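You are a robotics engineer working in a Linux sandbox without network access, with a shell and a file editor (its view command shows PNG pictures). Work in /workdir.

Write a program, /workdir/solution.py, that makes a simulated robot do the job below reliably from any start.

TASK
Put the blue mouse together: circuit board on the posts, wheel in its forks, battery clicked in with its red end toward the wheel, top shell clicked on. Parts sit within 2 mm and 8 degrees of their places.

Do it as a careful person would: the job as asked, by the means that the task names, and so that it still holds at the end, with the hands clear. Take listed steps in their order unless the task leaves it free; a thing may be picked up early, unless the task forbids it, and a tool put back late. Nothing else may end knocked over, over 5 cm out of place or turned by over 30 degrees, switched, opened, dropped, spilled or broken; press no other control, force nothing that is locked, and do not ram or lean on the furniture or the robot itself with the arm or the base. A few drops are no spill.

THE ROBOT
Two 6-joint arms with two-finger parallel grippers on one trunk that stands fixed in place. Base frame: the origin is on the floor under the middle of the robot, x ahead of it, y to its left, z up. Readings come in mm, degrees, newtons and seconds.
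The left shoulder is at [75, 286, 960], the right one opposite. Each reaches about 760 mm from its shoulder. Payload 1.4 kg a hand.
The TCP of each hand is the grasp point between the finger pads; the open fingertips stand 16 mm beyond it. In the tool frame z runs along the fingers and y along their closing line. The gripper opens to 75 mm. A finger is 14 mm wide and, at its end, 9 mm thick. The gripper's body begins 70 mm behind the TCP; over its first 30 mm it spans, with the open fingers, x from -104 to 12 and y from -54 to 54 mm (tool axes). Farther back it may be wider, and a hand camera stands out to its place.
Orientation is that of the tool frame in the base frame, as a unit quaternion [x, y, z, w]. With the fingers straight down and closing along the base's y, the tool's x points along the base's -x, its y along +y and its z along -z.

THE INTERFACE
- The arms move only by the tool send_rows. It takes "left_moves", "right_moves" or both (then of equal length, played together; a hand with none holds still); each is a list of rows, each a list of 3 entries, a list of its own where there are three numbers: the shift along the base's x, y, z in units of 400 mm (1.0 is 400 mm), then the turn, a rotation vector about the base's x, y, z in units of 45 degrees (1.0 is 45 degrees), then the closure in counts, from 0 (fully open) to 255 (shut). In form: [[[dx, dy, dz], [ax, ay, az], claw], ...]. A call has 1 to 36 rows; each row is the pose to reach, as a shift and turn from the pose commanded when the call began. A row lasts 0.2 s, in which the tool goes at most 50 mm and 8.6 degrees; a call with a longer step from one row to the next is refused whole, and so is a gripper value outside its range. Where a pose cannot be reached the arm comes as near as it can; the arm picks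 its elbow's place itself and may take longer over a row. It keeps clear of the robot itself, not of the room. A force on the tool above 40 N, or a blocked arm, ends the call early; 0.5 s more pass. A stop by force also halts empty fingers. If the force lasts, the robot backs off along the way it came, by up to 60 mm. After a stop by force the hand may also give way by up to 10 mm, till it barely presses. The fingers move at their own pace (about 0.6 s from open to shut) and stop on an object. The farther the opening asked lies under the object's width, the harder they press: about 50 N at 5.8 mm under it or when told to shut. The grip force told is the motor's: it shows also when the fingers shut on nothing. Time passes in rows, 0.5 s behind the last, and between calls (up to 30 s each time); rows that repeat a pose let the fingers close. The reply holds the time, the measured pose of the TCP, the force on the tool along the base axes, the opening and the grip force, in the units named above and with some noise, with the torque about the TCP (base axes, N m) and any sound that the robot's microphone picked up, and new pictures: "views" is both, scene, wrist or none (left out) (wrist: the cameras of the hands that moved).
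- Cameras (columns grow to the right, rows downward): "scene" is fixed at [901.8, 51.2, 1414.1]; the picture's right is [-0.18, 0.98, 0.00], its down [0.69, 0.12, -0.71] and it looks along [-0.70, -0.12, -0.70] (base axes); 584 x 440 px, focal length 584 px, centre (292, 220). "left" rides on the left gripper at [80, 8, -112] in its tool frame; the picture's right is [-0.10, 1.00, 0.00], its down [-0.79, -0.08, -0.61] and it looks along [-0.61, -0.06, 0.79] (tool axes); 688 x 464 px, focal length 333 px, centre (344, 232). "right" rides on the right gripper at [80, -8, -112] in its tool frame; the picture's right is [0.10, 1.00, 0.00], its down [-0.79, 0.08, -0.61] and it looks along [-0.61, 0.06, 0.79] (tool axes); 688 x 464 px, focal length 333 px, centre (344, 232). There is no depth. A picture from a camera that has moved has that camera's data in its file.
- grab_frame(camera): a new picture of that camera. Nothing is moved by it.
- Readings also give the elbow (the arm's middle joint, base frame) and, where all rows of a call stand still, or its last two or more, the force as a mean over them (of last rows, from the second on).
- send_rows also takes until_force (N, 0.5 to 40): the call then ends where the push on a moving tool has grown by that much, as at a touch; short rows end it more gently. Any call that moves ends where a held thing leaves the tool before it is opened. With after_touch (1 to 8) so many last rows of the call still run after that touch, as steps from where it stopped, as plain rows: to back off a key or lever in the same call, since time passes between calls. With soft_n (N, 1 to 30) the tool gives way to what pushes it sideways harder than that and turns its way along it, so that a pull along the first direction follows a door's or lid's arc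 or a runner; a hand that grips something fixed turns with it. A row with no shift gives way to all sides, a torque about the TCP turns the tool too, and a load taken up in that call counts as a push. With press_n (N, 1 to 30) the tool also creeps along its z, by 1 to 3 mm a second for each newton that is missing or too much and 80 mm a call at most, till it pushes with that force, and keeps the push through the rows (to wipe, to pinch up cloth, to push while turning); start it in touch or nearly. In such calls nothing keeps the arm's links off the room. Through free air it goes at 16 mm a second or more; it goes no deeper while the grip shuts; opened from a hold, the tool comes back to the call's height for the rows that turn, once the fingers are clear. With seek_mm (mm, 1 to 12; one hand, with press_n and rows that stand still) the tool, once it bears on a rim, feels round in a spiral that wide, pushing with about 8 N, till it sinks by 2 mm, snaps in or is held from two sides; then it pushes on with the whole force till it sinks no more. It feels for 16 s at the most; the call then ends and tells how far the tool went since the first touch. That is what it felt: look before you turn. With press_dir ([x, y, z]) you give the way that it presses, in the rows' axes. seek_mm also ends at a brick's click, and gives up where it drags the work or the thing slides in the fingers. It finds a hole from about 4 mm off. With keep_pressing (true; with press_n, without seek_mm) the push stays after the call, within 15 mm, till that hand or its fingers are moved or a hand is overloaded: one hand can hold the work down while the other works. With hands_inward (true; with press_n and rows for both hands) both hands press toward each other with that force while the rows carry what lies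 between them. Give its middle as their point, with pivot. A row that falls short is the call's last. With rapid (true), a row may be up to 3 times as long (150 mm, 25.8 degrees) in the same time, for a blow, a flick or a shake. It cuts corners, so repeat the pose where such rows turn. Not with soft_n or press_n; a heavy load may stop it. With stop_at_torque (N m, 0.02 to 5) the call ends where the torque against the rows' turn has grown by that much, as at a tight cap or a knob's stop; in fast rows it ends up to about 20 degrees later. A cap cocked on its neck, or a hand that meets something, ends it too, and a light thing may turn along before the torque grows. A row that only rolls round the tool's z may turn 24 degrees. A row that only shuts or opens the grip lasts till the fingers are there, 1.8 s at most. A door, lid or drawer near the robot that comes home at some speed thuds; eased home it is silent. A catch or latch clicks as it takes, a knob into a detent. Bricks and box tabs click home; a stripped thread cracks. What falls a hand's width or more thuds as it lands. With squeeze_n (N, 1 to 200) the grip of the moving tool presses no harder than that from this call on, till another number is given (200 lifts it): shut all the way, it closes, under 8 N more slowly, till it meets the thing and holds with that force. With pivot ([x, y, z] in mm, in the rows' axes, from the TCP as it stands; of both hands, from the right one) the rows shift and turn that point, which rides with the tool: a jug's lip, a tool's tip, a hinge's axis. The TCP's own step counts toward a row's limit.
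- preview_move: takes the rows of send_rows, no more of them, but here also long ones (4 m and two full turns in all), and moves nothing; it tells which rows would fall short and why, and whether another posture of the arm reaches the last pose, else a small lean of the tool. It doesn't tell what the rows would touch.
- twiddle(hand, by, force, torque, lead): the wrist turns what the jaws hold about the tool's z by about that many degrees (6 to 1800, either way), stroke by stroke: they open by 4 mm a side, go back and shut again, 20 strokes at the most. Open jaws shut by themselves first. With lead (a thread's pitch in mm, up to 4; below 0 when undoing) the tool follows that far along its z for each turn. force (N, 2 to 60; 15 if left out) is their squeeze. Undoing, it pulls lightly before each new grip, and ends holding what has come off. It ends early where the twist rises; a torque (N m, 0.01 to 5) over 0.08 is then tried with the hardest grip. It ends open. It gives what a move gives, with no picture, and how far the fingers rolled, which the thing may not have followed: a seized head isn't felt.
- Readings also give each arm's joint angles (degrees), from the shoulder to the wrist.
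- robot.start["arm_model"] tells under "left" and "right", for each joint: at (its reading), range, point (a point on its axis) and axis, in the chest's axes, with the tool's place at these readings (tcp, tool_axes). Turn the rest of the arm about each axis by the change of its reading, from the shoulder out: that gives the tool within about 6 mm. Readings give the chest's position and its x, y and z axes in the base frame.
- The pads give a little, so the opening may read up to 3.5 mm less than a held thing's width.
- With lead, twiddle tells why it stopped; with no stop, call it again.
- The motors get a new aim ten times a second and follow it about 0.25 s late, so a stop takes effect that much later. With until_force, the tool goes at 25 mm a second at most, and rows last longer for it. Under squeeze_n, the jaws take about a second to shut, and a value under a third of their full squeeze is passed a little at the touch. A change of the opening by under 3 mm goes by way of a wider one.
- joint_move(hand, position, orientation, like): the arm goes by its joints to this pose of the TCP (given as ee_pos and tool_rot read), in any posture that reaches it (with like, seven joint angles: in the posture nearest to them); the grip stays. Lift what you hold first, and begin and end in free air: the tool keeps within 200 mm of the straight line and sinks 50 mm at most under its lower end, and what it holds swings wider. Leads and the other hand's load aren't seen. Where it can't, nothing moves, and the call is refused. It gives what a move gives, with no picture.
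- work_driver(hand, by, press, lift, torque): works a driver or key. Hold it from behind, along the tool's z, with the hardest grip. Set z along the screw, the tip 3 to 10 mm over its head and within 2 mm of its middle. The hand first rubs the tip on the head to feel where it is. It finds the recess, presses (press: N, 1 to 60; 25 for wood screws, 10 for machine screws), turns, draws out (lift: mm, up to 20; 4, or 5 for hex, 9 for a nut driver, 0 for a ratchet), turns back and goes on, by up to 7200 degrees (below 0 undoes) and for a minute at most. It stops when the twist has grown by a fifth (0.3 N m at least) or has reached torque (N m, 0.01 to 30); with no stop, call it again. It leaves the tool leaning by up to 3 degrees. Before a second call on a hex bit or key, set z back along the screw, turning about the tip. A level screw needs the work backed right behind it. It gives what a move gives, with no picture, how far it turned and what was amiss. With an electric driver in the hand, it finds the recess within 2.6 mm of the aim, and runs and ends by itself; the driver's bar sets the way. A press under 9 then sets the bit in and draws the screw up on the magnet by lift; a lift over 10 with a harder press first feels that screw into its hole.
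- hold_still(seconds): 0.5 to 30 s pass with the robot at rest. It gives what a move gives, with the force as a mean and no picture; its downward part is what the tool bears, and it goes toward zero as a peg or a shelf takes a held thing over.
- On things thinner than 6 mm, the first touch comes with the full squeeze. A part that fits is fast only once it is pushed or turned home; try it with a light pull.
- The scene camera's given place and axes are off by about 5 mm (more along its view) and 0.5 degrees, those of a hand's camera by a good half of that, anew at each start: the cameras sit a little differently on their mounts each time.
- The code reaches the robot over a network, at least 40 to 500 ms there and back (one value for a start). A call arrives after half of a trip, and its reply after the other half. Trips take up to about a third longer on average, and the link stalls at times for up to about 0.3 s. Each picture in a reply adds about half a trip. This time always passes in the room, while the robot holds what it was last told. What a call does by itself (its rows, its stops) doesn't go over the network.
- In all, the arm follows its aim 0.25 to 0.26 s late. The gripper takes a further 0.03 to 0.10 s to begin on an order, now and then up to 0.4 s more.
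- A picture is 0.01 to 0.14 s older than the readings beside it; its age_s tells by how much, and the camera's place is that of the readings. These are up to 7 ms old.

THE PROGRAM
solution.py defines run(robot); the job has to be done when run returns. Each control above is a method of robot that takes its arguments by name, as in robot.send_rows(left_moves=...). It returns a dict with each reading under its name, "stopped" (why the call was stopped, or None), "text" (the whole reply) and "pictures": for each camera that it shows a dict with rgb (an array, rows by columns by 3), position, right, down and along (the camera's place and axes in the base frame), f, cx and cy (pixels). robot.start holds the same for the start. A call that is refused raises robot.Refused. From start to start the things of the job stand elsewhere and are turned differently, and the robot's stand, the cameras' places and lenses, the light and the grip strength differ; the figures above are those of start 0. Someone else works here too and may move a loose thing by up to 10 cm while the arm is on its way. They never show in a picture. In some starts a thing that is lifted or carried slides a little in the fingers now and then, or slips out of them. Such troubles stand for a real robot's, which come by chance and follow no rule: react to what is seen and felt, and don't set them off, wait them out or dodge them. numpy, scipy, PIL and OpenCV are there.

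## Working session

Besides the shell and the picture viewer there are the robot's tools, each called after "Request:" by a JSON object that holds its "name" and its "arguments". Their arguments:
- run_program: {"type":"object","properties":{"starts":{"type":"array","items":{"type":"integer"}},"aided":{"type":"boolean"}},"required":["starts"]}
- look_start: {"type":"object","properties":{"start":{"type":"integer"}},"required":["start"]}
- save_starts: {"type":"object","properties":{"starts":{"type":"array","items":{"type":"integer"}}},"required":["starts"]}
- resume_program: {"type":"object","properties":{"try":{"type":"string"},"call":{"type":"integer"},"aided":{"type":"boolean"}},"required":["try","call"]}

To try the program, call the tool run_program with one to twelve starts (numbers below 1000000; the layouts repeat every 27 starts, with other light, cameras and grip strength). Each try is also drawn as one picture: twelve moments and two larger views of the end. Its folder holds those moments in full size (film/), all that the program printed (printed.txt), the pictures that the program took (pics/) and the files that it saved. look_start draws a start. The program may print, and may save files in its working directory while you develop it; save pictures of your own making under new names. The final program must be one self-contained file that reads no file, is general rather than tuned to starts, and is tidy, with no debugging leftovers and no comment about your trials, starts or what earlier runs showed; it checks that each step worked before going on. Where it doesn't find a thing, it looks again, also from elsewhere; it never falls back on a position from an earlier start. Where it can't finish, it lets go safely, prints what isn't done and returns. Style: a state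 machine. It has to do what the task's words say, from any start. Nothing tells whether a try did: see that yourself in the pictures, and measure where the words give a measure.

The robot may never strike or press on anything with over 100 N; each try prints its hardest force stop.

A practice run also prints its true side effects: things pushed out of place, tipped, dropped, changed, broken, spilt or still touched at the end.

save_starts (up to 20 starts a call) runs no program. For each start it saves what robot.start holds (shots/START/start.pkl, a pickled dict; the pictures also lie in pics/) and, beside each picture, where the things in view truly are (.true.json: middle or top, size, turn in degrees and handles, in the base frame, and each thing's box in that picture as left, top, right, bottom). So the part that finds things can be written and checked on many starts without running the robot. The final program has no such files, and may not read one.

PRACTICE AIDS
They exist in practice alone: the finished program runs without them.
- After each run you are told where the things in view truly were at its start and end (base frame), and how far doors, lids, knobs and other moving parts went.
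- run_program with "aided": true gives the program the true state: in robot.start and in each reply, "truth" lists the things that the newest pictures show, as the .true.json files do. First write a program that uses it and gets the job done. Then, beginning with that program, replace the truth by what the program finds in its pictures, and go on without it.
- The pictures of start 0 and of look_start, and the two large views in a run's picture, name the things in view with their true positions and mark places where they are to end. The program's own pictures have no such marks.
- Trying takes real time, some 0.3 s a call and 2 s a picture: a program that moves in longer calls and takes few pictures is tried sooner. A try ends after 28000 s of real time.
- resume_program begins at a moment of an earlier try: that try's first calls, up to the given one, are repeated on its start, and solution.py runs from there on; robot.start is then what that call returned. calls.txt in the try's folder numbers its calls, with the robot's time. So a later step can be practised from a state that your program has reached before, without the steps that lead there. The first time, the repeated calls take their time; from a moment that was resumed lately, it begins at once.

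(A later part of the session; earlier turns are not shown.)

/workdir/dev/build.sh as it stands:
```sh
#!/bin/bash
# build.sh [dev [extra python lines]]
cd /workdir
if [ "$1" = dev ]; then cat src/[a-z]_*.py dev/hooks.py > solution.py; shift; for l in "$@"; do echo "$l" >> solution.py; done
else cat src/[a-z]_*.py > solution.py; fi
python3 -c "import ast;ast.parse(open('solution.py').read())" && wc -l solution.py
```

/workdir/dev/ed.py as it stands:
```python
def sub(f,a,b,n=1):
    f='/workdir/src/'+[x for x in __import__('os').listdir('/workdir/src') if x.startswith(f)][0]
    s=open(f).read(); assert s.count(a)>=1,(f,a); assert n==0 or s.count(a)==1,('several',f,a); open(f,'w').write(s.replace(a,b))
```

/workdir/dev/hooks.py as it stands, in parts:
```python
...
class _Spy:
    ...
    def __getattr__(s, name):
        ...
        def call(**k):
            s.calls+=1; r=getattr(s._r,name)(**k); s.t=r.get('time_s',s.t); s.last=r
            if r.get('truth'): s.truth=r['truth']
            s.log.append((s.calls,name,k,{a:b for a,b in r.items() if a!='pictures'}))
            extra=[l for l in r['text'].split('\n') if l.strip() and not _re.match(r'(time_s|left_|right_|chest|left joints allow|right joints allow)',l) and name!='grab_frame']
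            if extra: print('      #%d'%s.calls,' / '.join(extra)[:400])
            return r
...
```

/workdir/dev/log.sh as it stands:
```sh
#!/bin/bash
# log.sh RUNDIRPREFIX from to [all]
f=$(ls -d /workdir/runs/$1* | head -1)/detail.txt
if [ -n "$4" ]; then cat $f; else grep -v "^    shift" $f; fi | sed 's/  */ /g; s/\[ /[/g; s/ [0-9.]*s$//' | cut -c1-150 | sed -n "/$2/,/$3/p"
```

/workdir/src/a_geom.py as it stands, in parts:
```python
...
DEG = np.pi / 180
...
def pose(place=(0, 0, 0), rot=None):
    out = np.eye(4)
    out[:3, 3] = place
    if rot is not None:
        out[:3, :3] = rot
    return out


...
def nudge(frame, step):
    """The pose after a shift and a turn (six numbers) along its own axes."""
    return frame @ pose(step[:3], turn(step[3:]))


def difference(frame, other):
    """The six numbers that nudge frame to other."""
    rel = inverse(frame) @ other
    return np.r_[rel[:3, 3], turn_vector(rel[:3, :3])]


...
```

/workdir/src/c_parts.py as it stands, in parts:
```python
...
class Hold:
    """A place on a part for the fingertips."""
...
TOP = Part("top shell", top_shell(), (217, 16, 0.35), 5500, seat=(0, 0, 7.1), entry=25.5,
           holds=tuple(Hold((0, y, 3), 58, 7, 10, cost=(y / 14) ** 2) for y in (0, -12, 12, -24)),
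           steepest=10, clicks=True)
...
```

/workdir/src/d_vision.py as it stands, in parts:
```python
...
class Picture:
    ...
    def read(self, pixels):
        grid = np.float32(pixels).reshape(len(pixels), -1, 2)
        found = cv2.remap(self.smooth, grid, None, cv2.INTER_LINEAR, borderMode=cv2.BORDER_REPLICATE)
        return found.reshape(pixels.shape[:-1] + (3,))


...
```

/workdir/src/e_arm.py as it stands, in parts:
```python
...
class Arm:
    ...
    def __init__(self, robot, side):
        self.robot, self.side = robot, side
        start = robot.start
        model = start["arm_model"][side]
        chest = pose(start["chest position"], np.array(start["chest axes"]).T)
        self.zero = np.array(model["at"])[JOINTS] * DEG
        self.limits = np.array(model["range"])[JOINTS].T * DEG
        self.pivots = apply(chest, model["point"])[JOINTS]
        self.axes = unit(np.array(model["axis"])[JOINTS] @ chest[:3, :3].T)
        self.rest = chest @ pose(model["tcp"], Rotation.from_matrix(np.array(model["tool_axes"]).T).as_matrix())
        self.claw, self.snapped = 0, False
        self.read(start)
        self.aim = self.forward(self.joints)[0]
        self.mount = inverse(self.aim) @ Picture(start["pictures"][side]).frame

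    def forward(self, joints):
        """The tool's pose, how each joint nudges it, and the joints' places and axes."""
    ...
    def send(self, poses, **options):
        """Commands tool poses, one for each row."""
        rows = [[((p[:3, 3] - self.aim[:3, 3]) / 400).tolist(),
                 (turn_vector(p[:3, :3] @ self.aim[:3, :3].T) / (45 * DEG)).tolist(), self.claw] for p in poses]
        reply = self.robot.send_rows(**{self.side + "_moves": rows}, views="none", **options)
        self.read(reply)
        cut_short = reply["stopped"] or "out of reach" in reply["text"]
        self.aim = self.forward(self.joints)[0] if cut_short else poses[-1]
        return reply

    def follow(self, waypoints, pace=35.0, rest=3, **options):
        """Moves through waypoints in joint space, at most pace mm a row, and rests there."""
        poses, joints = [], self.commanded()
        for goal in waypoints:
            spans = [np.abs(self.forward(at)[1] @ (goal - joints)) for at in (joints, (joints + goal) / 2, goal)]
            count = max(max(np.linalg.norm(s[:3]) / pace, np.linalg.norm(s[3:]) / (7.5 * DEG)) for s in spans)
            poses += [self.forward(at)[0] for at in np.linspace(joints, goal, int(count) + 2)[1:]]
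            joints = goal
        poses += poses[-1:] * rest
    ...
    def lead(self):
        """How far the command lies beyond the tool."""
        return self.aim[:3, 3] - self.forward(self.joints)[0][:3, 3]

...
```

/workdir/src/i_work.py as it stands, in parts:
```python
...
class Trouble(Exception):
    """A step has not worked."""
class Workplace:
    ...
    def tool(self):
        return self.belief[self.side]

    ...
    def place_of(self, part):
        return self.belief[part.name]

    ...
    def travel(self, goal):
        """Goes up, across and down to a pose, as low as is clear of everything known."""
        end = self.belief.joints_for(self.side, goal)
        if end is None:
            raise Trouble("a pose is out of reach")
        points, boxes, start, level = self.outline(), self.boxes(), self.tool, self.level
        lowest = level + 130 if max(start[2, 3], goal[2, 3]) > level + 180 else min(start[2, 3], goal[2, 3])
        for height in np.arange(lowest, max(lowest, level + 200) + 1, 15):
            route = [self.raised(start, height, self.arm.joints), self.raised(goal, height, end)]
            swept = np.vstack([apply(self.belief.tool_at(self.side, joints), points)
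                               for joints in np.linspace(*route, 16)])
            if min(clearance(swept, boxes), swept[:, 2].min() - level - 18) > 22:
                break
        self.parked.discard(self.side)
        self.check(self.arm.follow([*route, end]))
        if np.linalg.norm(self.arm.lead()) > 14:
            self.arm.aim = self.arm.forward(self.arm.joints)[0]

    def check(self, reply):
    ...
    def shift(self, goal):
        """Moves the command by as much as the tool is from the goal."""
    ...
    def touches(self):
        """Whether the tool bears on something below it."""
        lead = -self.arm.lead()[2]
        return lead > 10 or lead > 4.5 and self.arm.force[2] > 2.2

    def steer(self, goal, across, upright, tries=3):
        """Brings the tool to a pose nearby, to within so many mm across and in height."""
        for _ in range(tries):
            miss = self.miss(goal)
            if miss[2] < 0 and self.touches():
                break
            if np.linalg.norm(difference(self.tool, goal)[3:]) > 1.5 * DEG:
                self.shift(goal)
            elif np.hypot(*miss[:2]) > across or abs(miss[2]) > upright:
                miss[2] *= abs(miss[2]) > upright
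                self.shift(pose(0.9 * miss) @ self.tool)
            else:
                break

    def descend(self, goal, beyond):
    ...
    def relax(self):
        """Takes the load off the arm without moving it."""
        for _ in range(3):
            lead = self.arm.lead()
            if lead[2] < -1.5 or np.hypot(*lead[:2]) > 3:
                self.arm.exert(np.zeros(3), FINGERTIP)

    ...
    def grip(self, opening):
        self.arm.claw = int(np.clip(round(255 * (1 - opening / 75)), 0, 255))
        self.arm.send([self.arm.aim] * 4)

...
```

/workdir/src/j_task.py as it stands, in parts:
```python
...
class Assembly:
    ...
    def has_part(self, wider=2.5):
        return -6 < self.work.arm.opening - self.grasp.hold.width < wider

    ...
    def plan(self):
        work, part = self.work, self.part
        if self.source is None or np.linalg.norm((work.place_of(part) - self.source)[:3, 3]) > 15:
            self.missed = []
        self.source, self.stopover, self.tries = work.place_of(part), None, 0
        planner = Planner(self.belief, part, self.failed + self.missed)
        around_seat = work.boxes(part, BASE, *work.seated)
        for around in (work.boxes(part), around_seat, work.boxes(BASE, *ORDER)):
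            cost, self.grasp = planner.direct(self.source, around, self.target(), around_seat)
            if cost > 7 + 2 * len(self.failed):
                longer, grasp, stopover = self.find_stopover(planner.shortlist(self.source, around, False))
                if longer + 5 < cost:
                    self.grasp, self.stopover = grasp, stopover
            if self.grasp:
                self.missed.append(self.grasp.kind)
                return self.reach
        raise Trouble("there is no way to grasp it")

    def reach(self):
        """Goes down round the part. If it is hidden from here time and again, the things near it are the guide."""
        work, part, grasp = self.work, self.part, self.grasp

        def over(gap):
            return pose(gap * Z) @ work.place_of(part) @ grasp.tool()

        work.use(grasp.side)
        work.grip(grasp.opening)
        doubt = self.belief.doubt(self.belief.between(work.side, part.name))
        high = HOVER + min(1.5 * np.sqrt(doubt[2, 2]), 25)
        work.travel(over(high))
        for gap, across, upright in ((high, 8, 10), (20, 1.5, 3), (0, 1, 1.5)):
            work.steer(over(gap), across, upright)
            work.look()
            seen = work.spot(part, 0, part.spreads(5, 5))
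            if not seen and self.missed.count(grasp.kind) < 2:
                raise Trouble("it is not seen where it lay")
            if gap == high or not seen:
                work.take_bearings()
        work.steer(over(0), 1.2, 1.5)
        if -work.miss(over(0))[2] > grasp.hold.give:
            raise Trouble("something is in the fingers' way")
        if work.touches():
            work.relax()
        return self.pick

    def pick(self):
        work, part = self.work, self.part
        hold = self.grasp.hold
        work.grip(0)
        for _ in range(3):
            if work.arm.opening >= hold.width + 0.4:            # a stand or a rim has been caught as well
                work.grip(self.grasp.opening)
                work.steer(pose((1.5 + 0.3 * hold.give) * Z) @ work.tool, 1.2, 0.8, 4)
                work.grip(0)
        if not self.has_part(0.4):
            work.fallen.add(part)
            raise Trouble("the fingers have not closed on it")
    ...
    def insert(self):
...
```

Request:
{"name": "run_program", "arguments": {"starts": [50,53]}}

```text
start 50: the program ran to its end; ended at 161 s after 74 calls; force stops 0; side effects: none; picture: runs/024_start50/film.png
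truly, at the start (base frame, mm): mouse circuit board middle [317.0, 84.0, 769.0], turned -166.0 degrees; orange scroll wheel middle [456.0, 18.0, 777.0], turned -45.0 degrees; mouse battery middle [531.0, -107.0, 771.0], turned -45.0 degrees; blue top shell middle [576.0, -152.0, 778.0], turned -45.0 degrees; yellow screwdriver middle [377.0, 234.0, 766.0], turned 129.0 degrees; mouse bottom shell middle [481.0, -57.0, 772.0], turned -45.0 degrees; shallow service tray middle [484.0, -60.0, 770.0], turned -45.0 degrees; smartphone middle [457.0, 254.0, 764.0], turned -55.0 degrees; green screwdriver middle [368.0, 386.0, 771.0], turned 43.0 degrees; screw tub middle [570.0, 120.0, 787.0], turned -45.0 degrees; eraser middle [460.0, 344.0, 764.0], turned -43.0 degrees; bench drawer middle [463.0, 18.0, 661.0], slid to 0.0 (shut 0.0, open 300.0); memory stick middle [609.0, 274.0, 823.0], turned -130.0 degrees; wired mouse middle [532.0, 346.0, 779.0], turned -57.0 degrees; memory stick middle [639.0, 246.0, 827.0], turned 51.0 degrees; memory stick middle [621.0, 276.0, 820.0], turned 51.0 degrees
truly, at the end (base frame, mm): mouse circuit board middle [317.0, 84.0, 769.0], turned -166.0 degrees; orange scroll wheel middle [456.0, 18.0, 777.0], turned -45.0 degrees; mouse battery middle [531.0, -107.0, 771.0], turned -45.0 degrees; blue top shell middle [576.0, -152.0, 778.0], turned -45.0 degrees; mouse bottom shell middle [481.0, -57.0, 772.0], turned -45.0 degrees; shallow service tray middle [484.0, -60.0, 770.0], turned -45.0 degrees; screw tub middle [570.0, 120.0, 787.0], turned -45.0 degrees; bench drawer middle [463.0, 18.0, 661.0], slid to 0.0 (shut 0.0, open 300.0); yellow screwdriver middle [377.0, 234.0, 766.0], turned 129.0 degrees; smartphone middle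 [457.0, 254.0, 764.0], turned -55.0 degrees; green screwdriver middle [368.0, 386.0, 771.0], turned 43.0 degrees; wireless mouse middle [785.0, 132.0, 825.0], turned -115.0 degrees; memory stick middle [666.0, 227.0, 823.0], turned -130.0 degrees; memory stick middle [639.0, 246.0, 827.0], turned 51.0 degrees; memory stick middle [676.0, 235.0, 819.0], turned 46.0 degrees; eraser middle [460.0, 344.0, 764.0], turned -43.0 degrees
truly, parts that move: bench drawer slides from 0 (shut) to 300 (open) mm: 0 at the start, 0 to 0 on the way, 0 at the end
35 1 3 -20:-25.1/3.0 -6:-5.3/2.3 6:11.0/-2.7 -6:-10.6/1.9 3:3.6/1.3 -3:-2.4/0.7 -3:-5.1/2.8 6:9.2/-0.4
35 4 3 -20:-25.0/2.6 -6:-6.2/2.8 6:10.8/-2.0 -6:-11.5/3.6 3:7.3/-0.8 -3:-4.3/0.5 -3:-5.5/3.0 6:10.5/-1.5
35 8 1 -20:-24.6/2.5 -6:-6.4/2.9 6:10.7/-1.8 -6:-11.2/3.4 3:3.6/2.8 -3:-1.9/1.7 -3:-3.7/2.4 6:10.2/-1.8
35 1 8 -20:-28.3/5.9 -6:-2.6/2.5 6:11.2/-2.7 -6:-11.3/2.6 3:5.6/0.0 -3:-4.5/1.5 -3:-3.4/1.9 6:8.0/-0.1
62 1 3 -20:-20.2/4.3 -6:-4.6/2.9 6:8.3/0.6 -6:-8.1/2.7 3:4.5/1.2 -3:-1.5/-0.3 -3:-4.7/1.4 6:7.9/-0.5
62 4 3 -20:-24.6/4.0 -6:-5.0/3.0 6:9.3/-0.3 -6:-6.0/-0.3 3:0.1/2.6 -3:-2.9/2.5 -3:-2.8/2.3 6:5.5/2.8
62 8 1 -20:-27.3/2.8 -6:-7.3/4.1 6:10.2/-0.1 -6:-8.0/1.9 3:3.2/1.7 -3:-3.7/2.4 -3:-3.9/3.3 6:9.4/-0.1
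62 1 8 -20:-30.0/5.4 -6:-2.2/1.6 6:10.1/-2.5 -6:-8.5/-0.0 3:3.5/-0.5 -3:-3.9/0.4 -3:-5.7/3.1 6:6.7/2.4

start 53: the program ran to its end; ended at 153 s after 74 calls; force stops 0; side effects: none; picture: runs/024_start53/film.png
truly, at the start (base frame, mm): mouse circuit board middle [366.0, 82.0, 777.0], turned 140.0 degrees; orange scroll wheel middle [456.0, 18.0, 777.0], turned -45.0 degrees; mouse battery middle [532.0, -107.0, 771.0], turned -45.0 degrees; blue top shell middle [580.0, -163.0, 778.0], turned -39.0 degrees; yellow screwdriver middle [377.0, 234.0, 766.0], turned 129.0 degrees; smartphone middle [457.0, 254.0, 764.0], turned -55.0 degrees; green screwdriver middle [368.0, 386.0, 771.0], turned 43.0 degrees; screw tub middle [570.0, 120.0, 787.0], turned -45.0 degrees; mouse bottom shell middle [481.0, -56.0, 772.0], turned -45.0 degrees; shallow service tray middle [484.0, -60.0, 770.0], turned -45.0 degrees; eraser middle [459.0, 344.0, 764.0], turned -43.0 degrees; memory stick middle [609.0, 274.0, 823.0], turned -130.0 degrees; wired mouse middle [532.0, 346.0, 779.0], turned -57.0 degrees; bench drawer middle [463.0, 18.0, 661.0], slid to 0.0 (shut 0.0, open 300.0); memory stick middle [621.0, 276.0, 820.0], turned 51.0 degrees; memory stick middle [639.0, 246.0, 827.0], turned 52.0 degrees
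truly, at the end (base frame, mm): mouse circuit board middle [366.0, 82.0, 777.0], turned 140.0 degrees; orange scroll wheel middle [456.0, 18.0, 777.0], turned -45.0 degrees; mouse battery middle [532.0, -107.0, 771.0], turned -45.0 degrees; blue top shell middle [580.0, -163.0, 778.0], turned -39.0 degrees; mouse bottom shell middle [481.0, -56.0, 772.0], turned -45.0 degrees; shallow service tray middle [484.0, -60.0, 770.0], turned -45.0 degrees; yellow screwdriver middle [377.0, 234.0, 766.0], turned 129.0 degrees; screw tub middle [570.0, 120.0, 787.0], turned -45.0 degrees; bench drawer middle [463.0, 18.0, 661.0], slid to 0.0 (shut 0.0, open 300.0); smartphone middle [457.0, 254.0, 764.0], turned -55.0 degrees; green screwdriver middle [368.0, 386.0, 771.0], turned 43.0 degrees; eraser middle [459.0, 344.0, 764.0], turned -43.0 degrees; wireless mouse middle [785.0, 132.0, 825.0], turned -115.0 degrees; memory stick middle [609.0, 274.0, 823.0], turned -130.0 degrees; wired mouse middle [532.0, 346.0, 779.0], turned -57.0 degrees; memory stick middle [621.0, 276.0, 820.0], turned 51.0 degrees
truly, parts that move: bench drawer slides from 0 (shut) to 300 (open) mm: 0 at the start, 0 to 0 on the way, 0 at the end
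35 1 3 -20:-27.9/6.5 -6:-3.0/3.5 6:11.0/-1.5 -6:-10.7/3.2 3:5.7/0.5 -3:-5.3/2.8 -3:-3.4/3.2 6:11.0/-1.8
35 4 3 -20:-24.4/2.5 -6:-6.7/3.3 6:9.2/0.0 -6:-9.5/3.5 3:5.8/0.7 -3:-5.1/2.8 -3:-3.4/3.2 6:8.6/0.6
35 8 1 -20:-26.9/3.7 -6:-5.9/3.6 6:11.4/-1.8 -6:-10.2/2.4 3:5.7/-0.2 -3:-5.5/2.2 -3:-4.2/3.4 6:9.6/-0.2
35 1 8 -20:-26.9/5.2 -6:-3.4/2.6 6:10.2/-1.6 -6:-10.7/3.1 3:5.5/0.6 -3:-4.3/1.9 -3:-4.8/3.7 6:10.6/-0.8
62 1 3 -20:-22.9/3.8 -6:-5.3/3.1 6:7.8/1.3 -6:-8.2/3.5 3:1.9/4.6 -3:-0.7/2.3 -3:-3.8/3.1 6:7.5/1.6
62 4 3 -20:-26.8/3.6 -6:-5.3/2.9 6:8.9/0.0 -6:-7.1/1.1 3:0.3/3.8 -3:-0.5/1.3 -3:-3.5/1.8 6:6.3/1.5
62 8 1 -20:-25.9/2.6 -6:-6.4/3.0 6:8.4/0.6 -6:-8.0/2.6 3:2.9/2.7 -3:-2.0/1.7 -3:-4.5/3.2 6:8.6/0.6
62 1 8 -20:-28.7/6.6 -6:-2.7/3.3 6:7.9/1.4 -6:-8.5/3.9 3:4.2/2.7 -3:-1.7/1.4 -3:-4.6/3.0 6:7.6/1.4
```

```bash
cd /workdir/dev && python3 - <<'E'
from ed import sub
sub('e','''        self.claw, self.snapped = 0, False
''','''        self.claw, self.snapped, self.adrift = 0, False, False
''')
sub('e','''        self.aim = self.forward(self.joints)[0] if cut_short else poses[-1]
        return reply
''','''        self.aim = self.forward(self.joints)[0] if cut_short else poses[-1]
        self.adrift |= bool(cut_short)
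        return reply

    def anchor(self):
        """Commands the aim anew, in free air: after a stop the robot's own command is only roughly known."""
        self.adrift = False
        self.read(self.robot.joint_move(hand=self.side, position=self.aim[:3, 3].tolist(),
                                        orientation=Rotation.from_matrix(self.aim[:3, :3]).as_quat().tolist(),
                                        like=np.insert(self.joints / DEG, 2, 0).tolist()))
''')
sub('i','''        if np.linalg.norm(self.arm.lead()) > 14:
            self.arm.aim = self.arm.forward(self.arm.joints)[0]
''','''        if self.arm.adrift:
            self.arm.anchor()
''')
sub('i','''        for _ in range(tries):
            miss = self.miss(goal)
            if miss[2] < 0 and self.touches():
                break
            if np.linalg.norm(difference(self.tool, goal)[3:]) > 1.5 * DEG:
                self.shift(goal)
            elif np.hypot(*miss[:2]) > across or abs(miss[2]) > upright:
                miss[2] *= abs(miss[2]) > upright
                self.shift(pose(0.9 * miss) @ self.tool)
            else:
                break
''','''        before = np.zeros(3)
        for _ in range(tries):
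            miss, step = self.miss(goal), difference(self.tool, goal)
            share = 0.5 if miss @ before < -0.4 * before @ before else 0.9      # less after an overshoot
            if miss[2] < 0 and self.touches():
                break
            if np.linalg.norm(step[3:]) > 1.5 * DEG:
                self.shift(nudge(self.tool, share * step))
            elif np.hypot(*miss[:2]) > across or abs(miss[2]) > upright:
                miss[2] *= abs(miss[2]) > upright
                self.shift(pose(share * miss) @ self.tool)
            else:
                break
            before = miss
''')
sub('c','''Hold((0, y, 3), 58, 7, 10, cost''','''Hold((0, y, 2.5), 58, 6, 2.2, cost''')
sub('j','''        if -work.miss(over(0))[2] > grasp.hold.give:
            raise Trouble("something is in the fingers' way")
        if work.touches():
            work.relax()
        return self.pick

    def pick(self):
        work, part = self.work, self.part
        hold = self.grasp.hold
        work.grip(0)
        for _ in range(3):
            if work.arm.opening >= hold.width + 0.4:            # a stand or a rim has been caught as well
                work.grip(self.grasp.opening)
                work.steer(pose((1.5 + 0.3 * hold.give) * Z) @ work.tool, 1.2, 0.8, 4)
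                work.grip(0)
        if not self.has_part(0.4):
''','''        blocked = -work.miss(over(0))[2] > grasp.hold.give
        if work.touches():
            work.relax()
        if blocked and part is not TOP:
            raise Trouble("something is in the fingers' way")
        return self.make_room if blocked else self.pick

    def make_room(self):
        """Slides the top shell toward the bottom one, with the fingertips above the rim that it lies against."""
        work = self.work
        work.grip(self.grasp.opening)
        above = pose(12 * Z) @ work.place_of(TOP) @ self.grasp.tool()
        inward = above[:3, 1] * np.sign(above[:3, 1] @ (self.home - above[:3, 3]))
        for push in (0, 16, 12):
            work.steer(pose(push * inward) @ above, 2, 1.5)
        raise Trouble("there was no room for a finger beside it")

    def pick(self):
        work, part, hold = self.work, self.part, self.grasp.hold
        work.grip(0)
        for _ in range(2):
            if work.arm.opening > hold.width + 0.4:             # a rim or the part's stand has been caught as well
                if part is TOP:
                    return self.make_room
                work.grip(self.grasp.opening)
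                work.steer(pose(2.2 * Z) @ work.tool, 1.2, 0.8, 4)
                work.grip(0)
        if not self.has_part(0.5):
''')
sub('j','''- self.source)[:3, 3]) > 15:''','''- self.source)[:3, 3]) > 8:''')
E
sed -i "s/and name!='grab_frame'\]/and name!='grab_frame' and not l.startswith('stops so far')]/" hooks.py; ./build.sh dev; ./log.sh 022_start29 '== reach circ' '== carry' | tail -32;  ./log.sh 022_start33 '== align circ' '== release' all | cut -c1-130 | head -48
```

```text
1962 solution.py
== plan circuit board #14 t=60 cpu=41
== reach circuit board #14 t=60 cpu=46 ('left', (0, 6, 8), 1, -1, 15, 0, 'stopover')
 grip #15 23.0 -> 23.2 0.0 F [-1.6 0.1 -0.1]
 travel #16 left [484. 235.9 833.6] miss [-2.3 -0.9 -4.5] q [12. 39. 84. 59. 85. -105.] F [0.2 -0.2 1.1]
 look #17 left camera fingers *0.66 s0.7 d0.2 n235
 circuit board NO 0.20 s2.6 d5.4 n273 | 0.23 s1.1 d6.2 n271 [-49.6 71.9 -4. -19.2 14.6 105.7]
 look #19 left camera fingers 0.58 s0.6 d0.2 n235
 circuit board NO 0.04 s2.8 d5.8 n240 | 0.05 s1.1 d5.7 n242 [-49.6 71.9 -4. -19.2 14.6 105.7]
 look #22 left camera fingers 0.45 s0.4 d0.0 n235
 circuit board NO 0.02 s2.3 d5.4 n140 | 0.04 s3.2 d7.7 n41 [-49.6 71.9 -4. -19.2 14.6 105.7]
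== pick circuit board #22 t=88 cpu=50
 grip #23 0.0 -> 9.0 57.2 F [-1.5 0.6 0.3]
 look #25 left camera
 circuit board NO 0.32 s3.7 d5.1 n359 | 0.35 s1.5 d6.1 n357 [-51.6 70.4 24.7 -18.7 15.3 105.9]
Setback with the circuit board: it is not seen in the fingers.
== recover circuit board #25 t=94 cpu=51
== carry circuit board #26 t=97 cpu=55
== reach circuit board #42 t=133 cpu=61 ('left', (0, 6, 10.8), 0, -1, 0, 0, '')
 grip #43 27.2 -> 27.0 0.1 F [-0.9 0.2 -0.5]
 travel #44 left [397. 238.3 832.8] miss [0.6 -0.4 -1.7] q [8. 30. 100. 49. 91. 19.] F [-1.7 0.2 0.3]
 look #45 left camera fingers *0.61 s0.9 d0.4 n236
 circuit board ok *0.70 s1.5 d1.8 n406 [-123.7 13.6 -7.6 0.3 0.1 -34.7]
 bottom shell ok *0.61 s1.6 d1.0 n862 [451.5 120.5 760.6]
 look #48 left camera fingers 0.59 s1.0 d0.3 n236
 circuit board ok *0.70 s0.8 d0.7 n453 [-123.7 13.2 -6.6 0.1 0.2 -34.6]
 look #51 left camera fingers 0.50 s0.9 d0.3 n236
 circuit board ok *0.65 s1.0 d0.6 n457 [-123.7 13.2 -6.5 0.1 0.3 -34.6]
== pick circuit board #51 t=152 cpu=63
 grip #52 0.0 -> 14.1 56.7 F [-0.6 0.2 0.6]
 look #54 left camera
 circuit board ok *0.65 s0.6 d0.3 n400 [-126.3 10.3 23.2 -1. 1.4 -34.8]
== carry circuit board #54 t=156 cpu=63
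== align circuit board #22 t=46 cpu=15
 shift #23 asked [-2.1 0.9 -20. ] went [-1.7 -0.6 -17.2] twist 0.1 lead [-0.2 2.5 -3.9] F [0.2 -0.4 0.8] op 14.0
 shift #24 asked [-0.6 1.5 -4.5] went [-2.3 2.6 -7.9] twist 0.5 lead [1.3 1.5 -0.5] F [1.2 -1.8 -0.1] op 14.0
 shift #25 asked [1.4 -0.9 2.6] went [1.6 -1. 2.9] twist 0.4 lead [1.2 1.5 -0.9] F [-2.1 2.3 -0.1] op 14.0
 look #26 left camera
 circuit board ok *0.68 s0.3 d0.1 n354 [0.5 0.8 24.8 -0.5 -0.6 -0. ]
 bottom shell ok *0.62 s1.3 d0.9 n480 [438. -20.1 762.2]
 shift #27 asked [-1.5 -0.3 -10.2] went [-1.6 -1.6 -9.1] twist 0.1 lead [0.4 2.4 -2.3] F [0.1 0.2 0.1] op 14.0
 shift #28 asked [-0. 1.1 0. ] went [-1.2 1.8 -2.8] twist 0.4 lead [1.5 1.8 0.5] F [1.6 -1.9 0.3] op 14.0
 shift #29 asked [1.1 -0.5 0. ] went [0.5 -0.1 0.5] twist 0.0 lead [2.1 1.4 0.1] F [-2.1 2.1 -0.2] op 14.0
 shift #30 asked [0.6 -0.4 0. ] went [1. -0.9 1.1] twist 0.3 lead [1.8 1.9 -1. ] F [-1.8 2. -0.3] op 14.0
 look #31 left camera
 circuit board ok *0.62 s0.1 d0.0 n354 [1.2 1.1 14.7 -0.4 -0.6 -0. ]
 bottom shell ok *0.61 s1.0 d0.5 n483 [438. -19.8 762.4]
 shift #32 asked [-1.6 -0.4 0. ] went [-1.8 -1. -0.6] twist 0.1 lead [0.6 1.9 -0.8] F [2. -1.7 -0.1] op 14.0
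 shift #33 asked [-0. 0.5 0. ] went [0.2 0.3 0. ] twist 0.0 lead [0.3 2.1 -0.8] F [0.5 -0.6 0.2] op 14.0
== insert circuit board #33 t=60 cpu=16
 shift #34 asked [-0.1 0.1 -2.5] went [-0.2 0.4 -1.7] twist 0.0 lead [0.4 1.9 -1.6] F [1. -1.6 0.2] op 14.0
 shift #35 asked [0. -0.1 -2.5] went [-0.2 0.3 -1.7] twist 0.0 lead [0.6 1.5 -2.4] F [-0.8 1.2 0.5] op 14.0
 shift #36 asked [0.1 -0.3 -2.5] went [-0.4 0.3 -3.4] twist 0.2 lead [1.1 1. -1.5] F [-0.9 0.9 0.3] op 14.0
 shift #37 asked [0.4 -0.4 -2.5] went [1.1 -1. -1.2] twist 0.3 lead [0.5 1.5 -2.8] F [-0.1 -0.1 0.8] op 14.0
 shift #38 asked [-0.2 0.2 -2.5] went [0.2 0.1 -1.2] twist 0.1 lead [0.1 1.6 -4.1] F [0.3 -0.9 2. ] op 14.0
 shift #39 asked [-0.3 0.1 -2.5] went [0. -0.1 -0.2] twist 0.1 lead [-0.2 1.8 -6.4] F [1.5 -2.4 2.9] op 14.0
 exert #40 5 went [-1.6 -1.1 -1.3] lead [-9.4 2.7 -19.8] F [0.1 -0.1 4.4] op 14.0 gap 3.3
 exert #41 7 went [-0.6 -0.8 -0.9] lead [-14.8 3.3 -28.2] F [0.8 -0.6 6.7] op 14.0 gap 2.4
 exert #42 9 went [-0.4 -0.6 -0.7] lead [-19.7 4.1 -36.4] F [-0.8 1.6 8.2] op 14.0 gap 1.6
 exert #43 0 went [1.6 1.1 3.2] lead [-1.4 -1. -3.2] F [0.8 -1. 0.4] op 14.0 gap 4.9
 exert #44 0 went [0.1 0.3 0.4] lead [-0.1 -0.3 -0.4] F [0.9 -0.9 -0.3] op 14.0 gap 5.3
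Setback with the circuit board: it has stopped 5 mm above its seat.
== recover circuit board #44 t=77 cpu=17
 shift #45 asked [0. 0. 34.1] went [-0.6 1.5 28.1] twist 0.5 lead [0.3 -1.6 5.7] F [0.7 -0.5 -1.2] op 14.0
== carry circuit board #45 t=78 cpu=17
 travel #46 left [459.7 2. 841.8] miss [0.5 -0.7 2.1] q [47. 56. 56. 64. 104. -87.] F [1.1 -1.1 0.2]
 look #47 left camera
 circuit board ok *0.82 s0.9 d0.2 n350 [-0.4 0.1 43. -0.6 0.2 -0.3]
 bottom shell ok *0.63 s2.2 d1.8 n368 [437.7 -19.8 762.5]
== align circuit board #47 t=80 cpu=17
 shift #48 asked [-1. -2.1 -16.5] went [-0.4 -2.9 -9.9] twist 0.5 lead [-1.4 -0.3 -4.7] F [0.5 -0.3 0.6] op 14.0
 shift #49 asked [-0.6 0.5 -7.6] went [-1.7 1.1 -9.1] twist 0.2 lead [-0.3 -0.9 -3.2] F [0.6 -0.5 0.8] op 14.0
 look #50 left camera
 circuit board ok *0.69 s0.5 d0.1 n358 [-0.3 -0.2 23.9 -0.6 -0.1 -0.3]
 bottom shell ok *0.64 s1.7 d1.3 n460 [437.6 -19.6 762.7]
 shift #51 asked [-0.9 -1.3 -9.6] went [-1.5 -1.8 -9.6] twist 0.0 lead [-1.2 -0.6 -3.4] F [0.4 0.2 0.5] op 14.0
 look #52 left camera
 circuit board ok *0.61 s0.3 d0.1 n356 [0.2 -0.1 14.8 -0.6 -0.2 -0.3]
 bottom shell ok *0.61 s0.8 d0.7 n510 [437.6 -19.4 762.9]
 shift #53 asked [-0.9 -0.4 0. ] went [-3.7 -0.1 -3.4] twist 0.4 lead [0.3 -1.7 -0.1] F [1.5 -1.4 -0.3] op 14.0
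 shift #54 asked [2.4 -0.3 0. ] went [2.2 -1.4 1.3] twist 0.2 lead [0.5 -0.6 -1.5] F [-3.8 4.7 0.3] op 14.0
```

Request:
{"name": "run_program", "arguments": {"starts": [53,28,39,40,43,44]}}

```text
start 53: the program ran to its end; ended at 340 s after 200 calls; force stops 0; side effects: none; picture: runs/025_start53/film.png
truly, at the start (base frame, mm): mouse circuit board middle [366.0, 82.0, 777.0], turned 140.0 degrees; orange scroll wheel middle [456.0, 18.0, 777.0], turned -45.0 degrees; mouse battery middle [532.0, -107.0, 771.0], turned -45.0 degrees; blue top shell middle [580.0, -163.0, 778.0], turned -39.0 degrees; yellow screwdriver middle [377.0, 234.0, 766.0], turned 129.0 degrees; smartphone middle [457.0, 254.0, 764.0], turned -55.0 degrees; green screwdriver middle [368.0, 386.0, 771.0], turned 43.0 degrees; screw tub middle [570.0, 120.0, 787.0], turned -45.0 degrees; mouse bottom shell middle [481.0, -56.0, 772.0], turned -45.0 degrees; shallow service tray middle [484.0, -60.0, 770.0], turned -45.0 degrees; eraser middle [459.0, 344.0, 764.0], turned -43.0 degrees; memory stick middle [609.0, 274.0, 823.0], turned -130.0 degrees; wired mouse middle [532.0, 346.0, 779.0], turned -57.0 degrees; bench drawer middle [463.0, 18.0, 661.0], slid to 0.0 (shut 0.0, open 300.0); memory stick middle [621.0, 276.0, 820.0], turned 51.0 degrees; memory stick middle [639.0, 246.0, 827.0], turned 52.0 degrees
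truly, at the end (base frame, mm): mouse circuit board middle [500.0, -38.0, 779.0], turned -46.0 degrees; orange scroll wheel middle [504.0, -33.0, 785.0], turned -46.0 degrees; mouse battery middle [464.0, -73.0, 775.0], turned -45.0 degrees; blue top shell middle [480.0, -57.0, 786.0], turned -45.0 degrees; green screwdriver middle [368.0, 386.0, 771.0], turned 43.0 degrees; keyboard receiver middle [286.0, 477.0, 789.0], turned 138.0 degrees; monitor plug middle [348.0, 465.0, 767.0], turned 34.0 degrees; yellow screwdriver middle [377.0, 234.0, 766.0], turned 129.0 degrees; eraser middle [459.0, 344.0, 764.0], turned -43.0 degrees; smartphone middle [457.0, 254.0, 764.0], turned -55.0 degrees; keypad phone middle [482.0, 407.0, 766.0], turned -58.0 degrees; processor cooler middle [224.0, 589.0, 802.0], turned -42.0 degrees; wired mouse middle [532.0, 346.0, 779.0], turned -57.0 degrees; fitted mainboard middle [244.0, 623.0, 788.0], turned -42.0 degrees; keyboard tray middle [91.0, 374.0, 653.0], slid to 0.0 (shut 0.0, open 240.0); memory stick middle [503.0, 481.0, 762.0], turned -101.0 degrees
truly, parts that move: bench drawer slides from 0 (shut) to 300 (open) mm: 0 at the start, 0 to 0 on the way, 0 at the end; keyboard tray slides from 0 (shut) to 240 (open) mm: 0 at the start, 0 to 0 on the way, 0 at the end
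Setback with the top shell: there was no room for a finger beside it.
The mouse is put together.
END calls 200 t=340 cpu=65

start 28: the program ran to its end; ended at 392 s after 226 calls; force stops 0; side effects: none; picture: runs/025_start28/film.png
truly, at the start (base frame, mm): mouse circuit board middle [459.0, 96.0, 777.0], turned -155.0 degrees; orange scroll wheel middle [456.0, 18.0, 777.0], turned -45.0 degrees; mouse battery middle [532.0, -107.0, 771.0], turned -45.0 degrees; blue top shell middle [576.0, -152.0, 778.0], turned -45.0 degrees; mouse bottom shell middle [481.0, -56.0, 772.0], turned -45.0 degrees; shallow service tray middle [484.0, -60.0, 770.0], turned -45.0 degrees; yellow screwdriver middle [377.0, 234.0, 766.0], turned 129.0 degrees; 8 mm case screw middle [523.0, 122.0, 769.0], turned -135.0 degrees; smartphone middle [457.0, 254.0, 764.0], turned -55.0 degrees; green screwdriver middle [368.0, 386.0, 771.0], turned 43.0 degrees; 6 mm case screw middle [535.0, 100.0, 767.0], turned -145.0 degrees; 6 mm case screw middle [538.0, 117.0, 767.0], turned -123.0 degrees; 6 mm case screw middle [542.0, 110.0, 767.0], turned 129.0 degrees; 8 mm case screw middle [548.0, 83.0, 767.0], turned 60.0 degrees; 8 mm case screw middle [551.0, 98.0, 768.0], turned 166.0 degrees; 8 mm case screw middle [553.0, 88.0, 767.0], turned -108.0 degrees
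truly, at the end (base frame, mm): mouse circuit board middle [498.0, -37.0, 779.0], turned -45.0 degrees; orange scroll wheel middle [501.0, -32.0, 785.0], turned -46.0 degrees; mouse battery middle [462.0, -73.0, 774.0], turned -46.0 degrees; blue top shell middle [478.0, -57.0, 786.0], turned -45.0 degrees; green screwdriver middle [368.0, 386.0, 771.0], turned 43.0 degrees; yellow screwdriver middle [377.0, 234.0, 766.0], turned 129.0 degrees; smartphone middle [457.0, 254.0, 764.0], turned -55.0 degrees; keyboard tray middle [91.0, 374.0, 653.0], slid to 0.0 (shut 0.0, open 240.0); 8 mm case screw middle [524.0, 122.0, 769.0], turned -134.0 degrees; mouse bottom shell middle [478.0, -57.0, 772.0], turned -45.0 degrees; 6 mm case screw middle [539.0, 116.0, 767.0], turned -122.0 degrees; memory stick middle [621.0, 276.0, 820.0], turned 51.0 degrees; shallow service tray middle [484.0, -60.0, 770.0], turned -45.0 degrees; 6 mm case screw middle [542.0, 110.0, 767.0], turned 130.0 degrees; 6 mm case screw middle [535.0, 100.0, 767.0], turned -145.0 degrees; screw tub middle [570.0, 120.0, 787.0], turned -45.0 degrees
truly, parts that move: keyboard tray slides from 0 (shut) to 240 (open) mm: 0 at the start, 0 to 0 on the way, 0 at the end
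The mouse is put together.
END calls 226 t=392 cpu=55

start 39: the program ran to its end; ended at 313 s after 172 calls; force stops 0; side effects: none; picture: runs/025_start39/film.png
truly, at the start (base frame, mm): mouse circuit board middle [420.0, -148.0, 769.0], turned -89.0 degrees; orange scroll wheel middle [421.0, 53.0, 777.0], turned -45.0 degrees; mouse battery middle [496.0, -72.0, 771.0], turned -45.0 degrees; blue top shell middle [541.0, -117.0, 778.0], turned -45.0 degrees; mouse bottom shell middle [445.0, -21.0, 772.0], turned -45.0 degrees; yellow screwdriver middle [342.0, 269.0, 766.0], turned 129.0 degrees; shallow service tray middle [449.0, -25.0, 770.0], turned -45.0 degrees; 8 mm case screw middle [488.0, 157.0, 769.0], turned -135.0 degrees; 6 mm case screw middle [500.0, 136.0, 767.0], turned -145.0 degrees; 6 mm case screw middle [489.0, 177.0, 767.0], turned 114.0 degrees; 6 mm case screw middle [497.0, 167.0, 767.0], turned 163.0 degrees; 6 mm case screw middle [503.0, 152.0, 767.0], turned -123.0 degrees; 8 mm case screw middle [513.0, 118.0, 767.0], turned 60.0 degrees; 8 mm case screw middle [517.0, 123.0, 767.0], turned -108.0 degrees; 8 mm case screw middle [515.0, 133.0, 768.0], turned 166.0 degrees; 6 mm case screw middle [504.0, 162.0, 768.0], turned 48.0 degrees
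truly, at the end (base frame, mm): mouse circuit board middle [462.0, -1.0, 779.0], turned -45.0 degrees; orange scroll wheel middle [466.0, 3.0, 785.0], turned -45.0 degrees; mouse battery middle [427.0, -36.0, 775.0], turned -45.0 degrees; blue top shell middle [443.0, -21.0, 786.0], turned -45.0 degrees; green screwdriver middle [333.0, 421.0, 771.0], turned 43.0 degrees; yellow screwdriver middle [342.0, 269.0, 766.0], turned 129.0 degrees; smartphone middle [422.0, 289.0, 764.0], turned -55.0 degrees; 6 mm case screw middle [489.0, 177.0, 767.0], turned 114.0 degrees; 8 mm case screw middle [488.0, 157.0, 769.0], turned -135.0 degrees; 6 mm case screw middle [497.0, 167.0, 767.0], turned 163.0 degrees; 6 mm case screw middle [501.0, 177.0, 767.0], turned 51.0 degrees; 6 mm case screw middle [523.0, 209.0, 767.0], turned 36.0 degrees; 6 mm case screw middle [516.0, 182.0, 767.0], turned -83.0 degrees; 6 mm case screw middle [504.0, 162.0, 768.0], turned 48.0 degrees; 6 mm case screw middle [509.0, 164.0, 767.0], turned 2.0 degrees; 6 mm case screw middle [503.0, 152.0, 767.0], turned -123.0 degrees
truly, parts that move: bench drawer slides from 0 (shut) to 300 (open) mm: 0 at the start, 0 to 0 on the way, 0 at the end
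The mouse is put together.
END calls 172 t=313 cpu=49

start 40: the program ran to its end; ended at 342 s after 212 calls; force stops 0; side effects: none; picture: runs/025_start40/film.png
truly, at the start (base frame, mm): mouse circuit board middle [312.0, -16.0, 777.0], turned 38.0 degrees; orange scroll wheel middle [421.0, 53.0, 777.0], turned -45.0 degrees; mouse battery middle [496.0, -72.0, 771.0], turned -45.0 degrees; blue top shell middle [541.0, -117.0, 778.0], turned -45.0 degrees; yellow screwdriver middle [342.0, 269.0, 766.0], turned 129.0 degrees; mouse bottom shell middle [445.0, -21.0, 772.0], turned -45.0 degrees; shallow service tray middle [449.0, -25.0, 770.0], turned -45.0 degrees; 6 mm case screw middle [516.0, 182.0, 767.0], turned -83.0 degrees; smartphone middle [422.0, 289.0, 764.0], turned -55.0 degrees; 6 mm case screw middle [520.0, 168.0, 767.0], turned 91.0 degrees; 6 mm case screw middle [523.0, 156.0, 767.0], turned 164.0 degrees; screw tub middle [535.0, 156.0, 787.0], turned -45.0 degrees; 6 mm case screw middle [526.0, 169.0, 768.0], turned -177.0 degrees; 8 mm case screw middle [537.0, 150.0, 773.0], turned 155.0 degrees; 6 mm case screw middle [532.0, 186.0, 767.0], turned 125.0 degrees; 6 mm case screw middle [523.0, 209.0, 767.0], turned 36.0 degrees
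truly, at the end (base frame, mm): mouse circuit board middle [467.0, 0.0, 779.0], turned -46.0 degrees; orange scroll wheel middle [471.0, 5.0, 785.0], turned -46.0 degrees; mouse battery middle [431.0, -35.0, 774.0], turned -45.0 degrees; blue top shell middle [447.0, -19.0, 786.0], turned -45.0 degrees; smartphone middle [422.0, 289.0, 764.0], turned -55.0 degrees; eraser middle [424.0, 379.0, 764.0], turned -43.0 degrees; keypad phone middle [447.0, 443.0, 766.0], turned -58.0 degrees; wired mouse middle [497.0, 381.0, 779.0], turned -57.0 degrees; memory stick middle [574.0, 309.0, 823.0], turned -130.0 degrees; memory stick middle [586.0, 311.0, 820.0], turned 51.0 degrees; memory stick middle [467.0, 516.0, 762.0], turned -101.0 degrees; screw tub middle [535.0, 156.0, 787.0], turned -45.0 degrees; memory stick middle [604.0, 281.0, 827.0], turned 51.0 degrees; memory stick middle [630.0, 263.0, 823.0], turned -130.0 degrees; fitted mainboard middle [209.0, 658.0, 788.0], turned -42.0 degrees; memory stick middle [624.0, 307.0, 807.0], turned 57.0 degrees
truly, parts that move: bench drawer slides from 0 (shut) to 300 (open) mm: 0 at the start, 0 to 0 on the way, 0 at the end
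Setback with the wheel: it has stopped 3 mm above its seat.
The mouse is put together.
END calls 212 t=342 cpu=54

start 43: the program ran to its end; ended at 312 s after 195 calls; force stops 0; side effects: none; picture: runs/025_start43/film.png
truly, at the start (base frame, mm): mouse circuit board middle [310.0, 29.0, 778.0], turned 27.0 degrees; orange scroll wheel middle [386.0, 89.0, 777.0], turned -45.0 degrees; mouse battery middle [461.0, -36.0, 771.0], turned -45.0 degrees; blue top shell middle [506.0, -81.0, 778.0], turned -45.0 degrees; mouse bottom shell middle [410.0, 14.0, 772.0], turned -45.0 degrees; shallow service tray middle [414.0, 11.0, 770.0], turned -45.0 degrees; yellow screwdriver middle [307.0, 304.0, 766.0], turned 129.0 degrees; 8 mm case screw middle [491.0, 176.0, 773.0], turned -108.0 degrees; screw tub middle [499.0, 191.0, 787.0], turned -45.0 degrees; 6 mm case screw middle [487.0, 192.0, 767.0], turned 164.0 degrees; 8 mm case screw middle [502.0, 186.0, 773.0], turned 155.0 degrees; 5 mm case screw middle [512.0, 174.0, 768.0], turned 106.0 degrees; 6 mm case screw middle [497.0, 222.0, 767.0], turned 125.0 degrees; 6 mm case screw middle [508.0, 207.0, 772.0], turned 114.0 degrees; 8 mm case screw middle [514.0, 199.0, 770.0], turned -88.0 degrees; 8 mm case screw middle [520.0, 196.0, 770.0], turned -50.0 degrees
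truly, at the end (base frame, mm): mouse circuit board middle [429.0, 33.0, 779.0], turned -45.0 degrees; orange scroll wheel middle [433.0, 37.0, 785.0], turned -44.0 degrees; mouse battery middle [393.0, -2.0, 774.0], turned -45.0 degrees; blue top shell middle [409.0, 14.0, 786.0], turned -45.0 degrees; yellow screwdriver middle [307.0, 304.0, 766.0], turned 129.0 degrees; green screwdriver middle [297.0, 457.0, 771.0], turned 43.0 degrees; smartphone middle [387.0, 325.0, 764.0], turned -55.0 degrees; eraser middle [389.0, 415.0, 764.0], turned -43.0 degrees; keyboard receiver middle [216.0, 548.0, 789.0], turned 138.0 degrees; monitor plug middle [278.0, 535.0, 767.0], turned 34.0 degrees; wired mouse middle [462.0, 417.0, 779.0], turned -57.0 degrees; keypad phone middle [411.0, 478.0, 766.0], turned -58.0 degrees; memory stick middle [538.0, 345.0, 823.0], turned -130.0 degrees; screw tub middle [499.0, 191.0, 787.0], turned -45.0 degrees; memory stick middle [551.0, 346.0, 820.0], turned 51.0 degrees; memory stick middle [553.0, 361.0, 817.0], turned -124.0 degrees
truly, parts that move: bench drawer slides from 0 (shut) to 300 (open) mm: 0 at the start, 0 to 0 on the way, 0 at the end
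Setback with the circuit board: it has stopped 6 mm above its seat.
The mouse is put together.
END calls 195 t=312 cpu=42

start 44: the program ran to its end; ended at 291 s after 168 calls; force stops 0; side effects: none; picture: runs/025_start44/film.png
truly, at the start (base frame, mm): mouse circuit board middle [335.0, 260.0, 779.0], turned -24.0 degrees; orange scroll wheel middle [386.0, 159.0, 777.0], turned -45.0 degrees; mouse battery middle [461.0, 34.0, 771.0], turned -45.0 degrees; blue top shell middle [506.0, -11.0, 778.0], turned -45.0 degrees; yellow screwdriver middle [307.0, 375.0, 766.0], turned 129.0 degrees; 6 mm case screw middle [469.0, 268.0, 768.0], turned 48.0 degrees; 8 mm case screw middle [482.0, 250.0, 772.0], turned 153.0 degrees; 6 mm case screw middle [480.0, 256.0, 767.0], turned -33.0 degrees; 8 mm case screw middle [491.0, 246.0, 773.0], turned -108.0 degrees; 6 mm case screw middle [481.0, 288.0, 767.0], turned -83.0 degrees; 6 mm case screw middle [485.0, 274.0, 767.0], turned 91.0 degrees; screw tub middle [499.0, 262.0, 787.0], turned -45.0 degrees; 6 mm case screw middle [487.0, 262.0, 767.0], turned 164.0 degrees; smartphone middle [387.0, 395.0, 764.0], turned -55.0 degrees; 8 mm case screw middle [491.0, 258.0, 770.0], turned 55.0 degrees; 6 mm case screw middle [491.0, 275.0, 768.0], turned -177.0 degrees
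truly, at the end (base frame, mm): orange scroll wheel middle [435.0, 108.0, 785.0], turned -46.0 degrees; blue top shell middle [410.0, 84.0, 786.0], turned -45.0 degrees; yellow screwdriver middle [307.0, 375.0, 766.0], turned 129.0 degrees; smartphone middle [387.0, 395.0, 764.0], turned -55.0 degrees; green screwdriver middle [298.0, 528.0, 771.0], turned 43.0 degrees; eraser middle [389.0, 485.0, 764.0], turned -43.0 degrees; screw tub middle [499.0, 262.0, 787.0], turned -45.0 degrees; wired mouse middle [462.0, 487.0, 779.0], turned -57.0 degrees; memory stick middle [538.0, 415.0, 823.0], turned -130.0 degrees; mouse bottom shell middle [410.0, 84.0, 772.0], turned -46.0 degrees; shallow service tray middle [413.0, 82.0, 770.0], turned -45.0 degrees; memory stick middle [551.0, 417.0, 820.0], turned 51.0 degrees; keypad phone middle [412.0, 549.0, 766.0], turned -58.0 degrees; memory stick middle [569.0, 387.0, 827.0], turned 51.0 degrees; memory stick middle [553.0, 431.0, 817.0], turned -124.0 degrees; monitor plug middle [278.0, 606.0, 767.0], turned 34.0 degrees
truly, parts that move: bench drawer slides from 0 (shut) to 300 (open) mm: 0 at the start, 0 to 0 on the way, 0 at the end
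Setback with the circuit board: it is not seen where it lay.
The mouse is put together.
END calls 168 t=291 cpu=42
```

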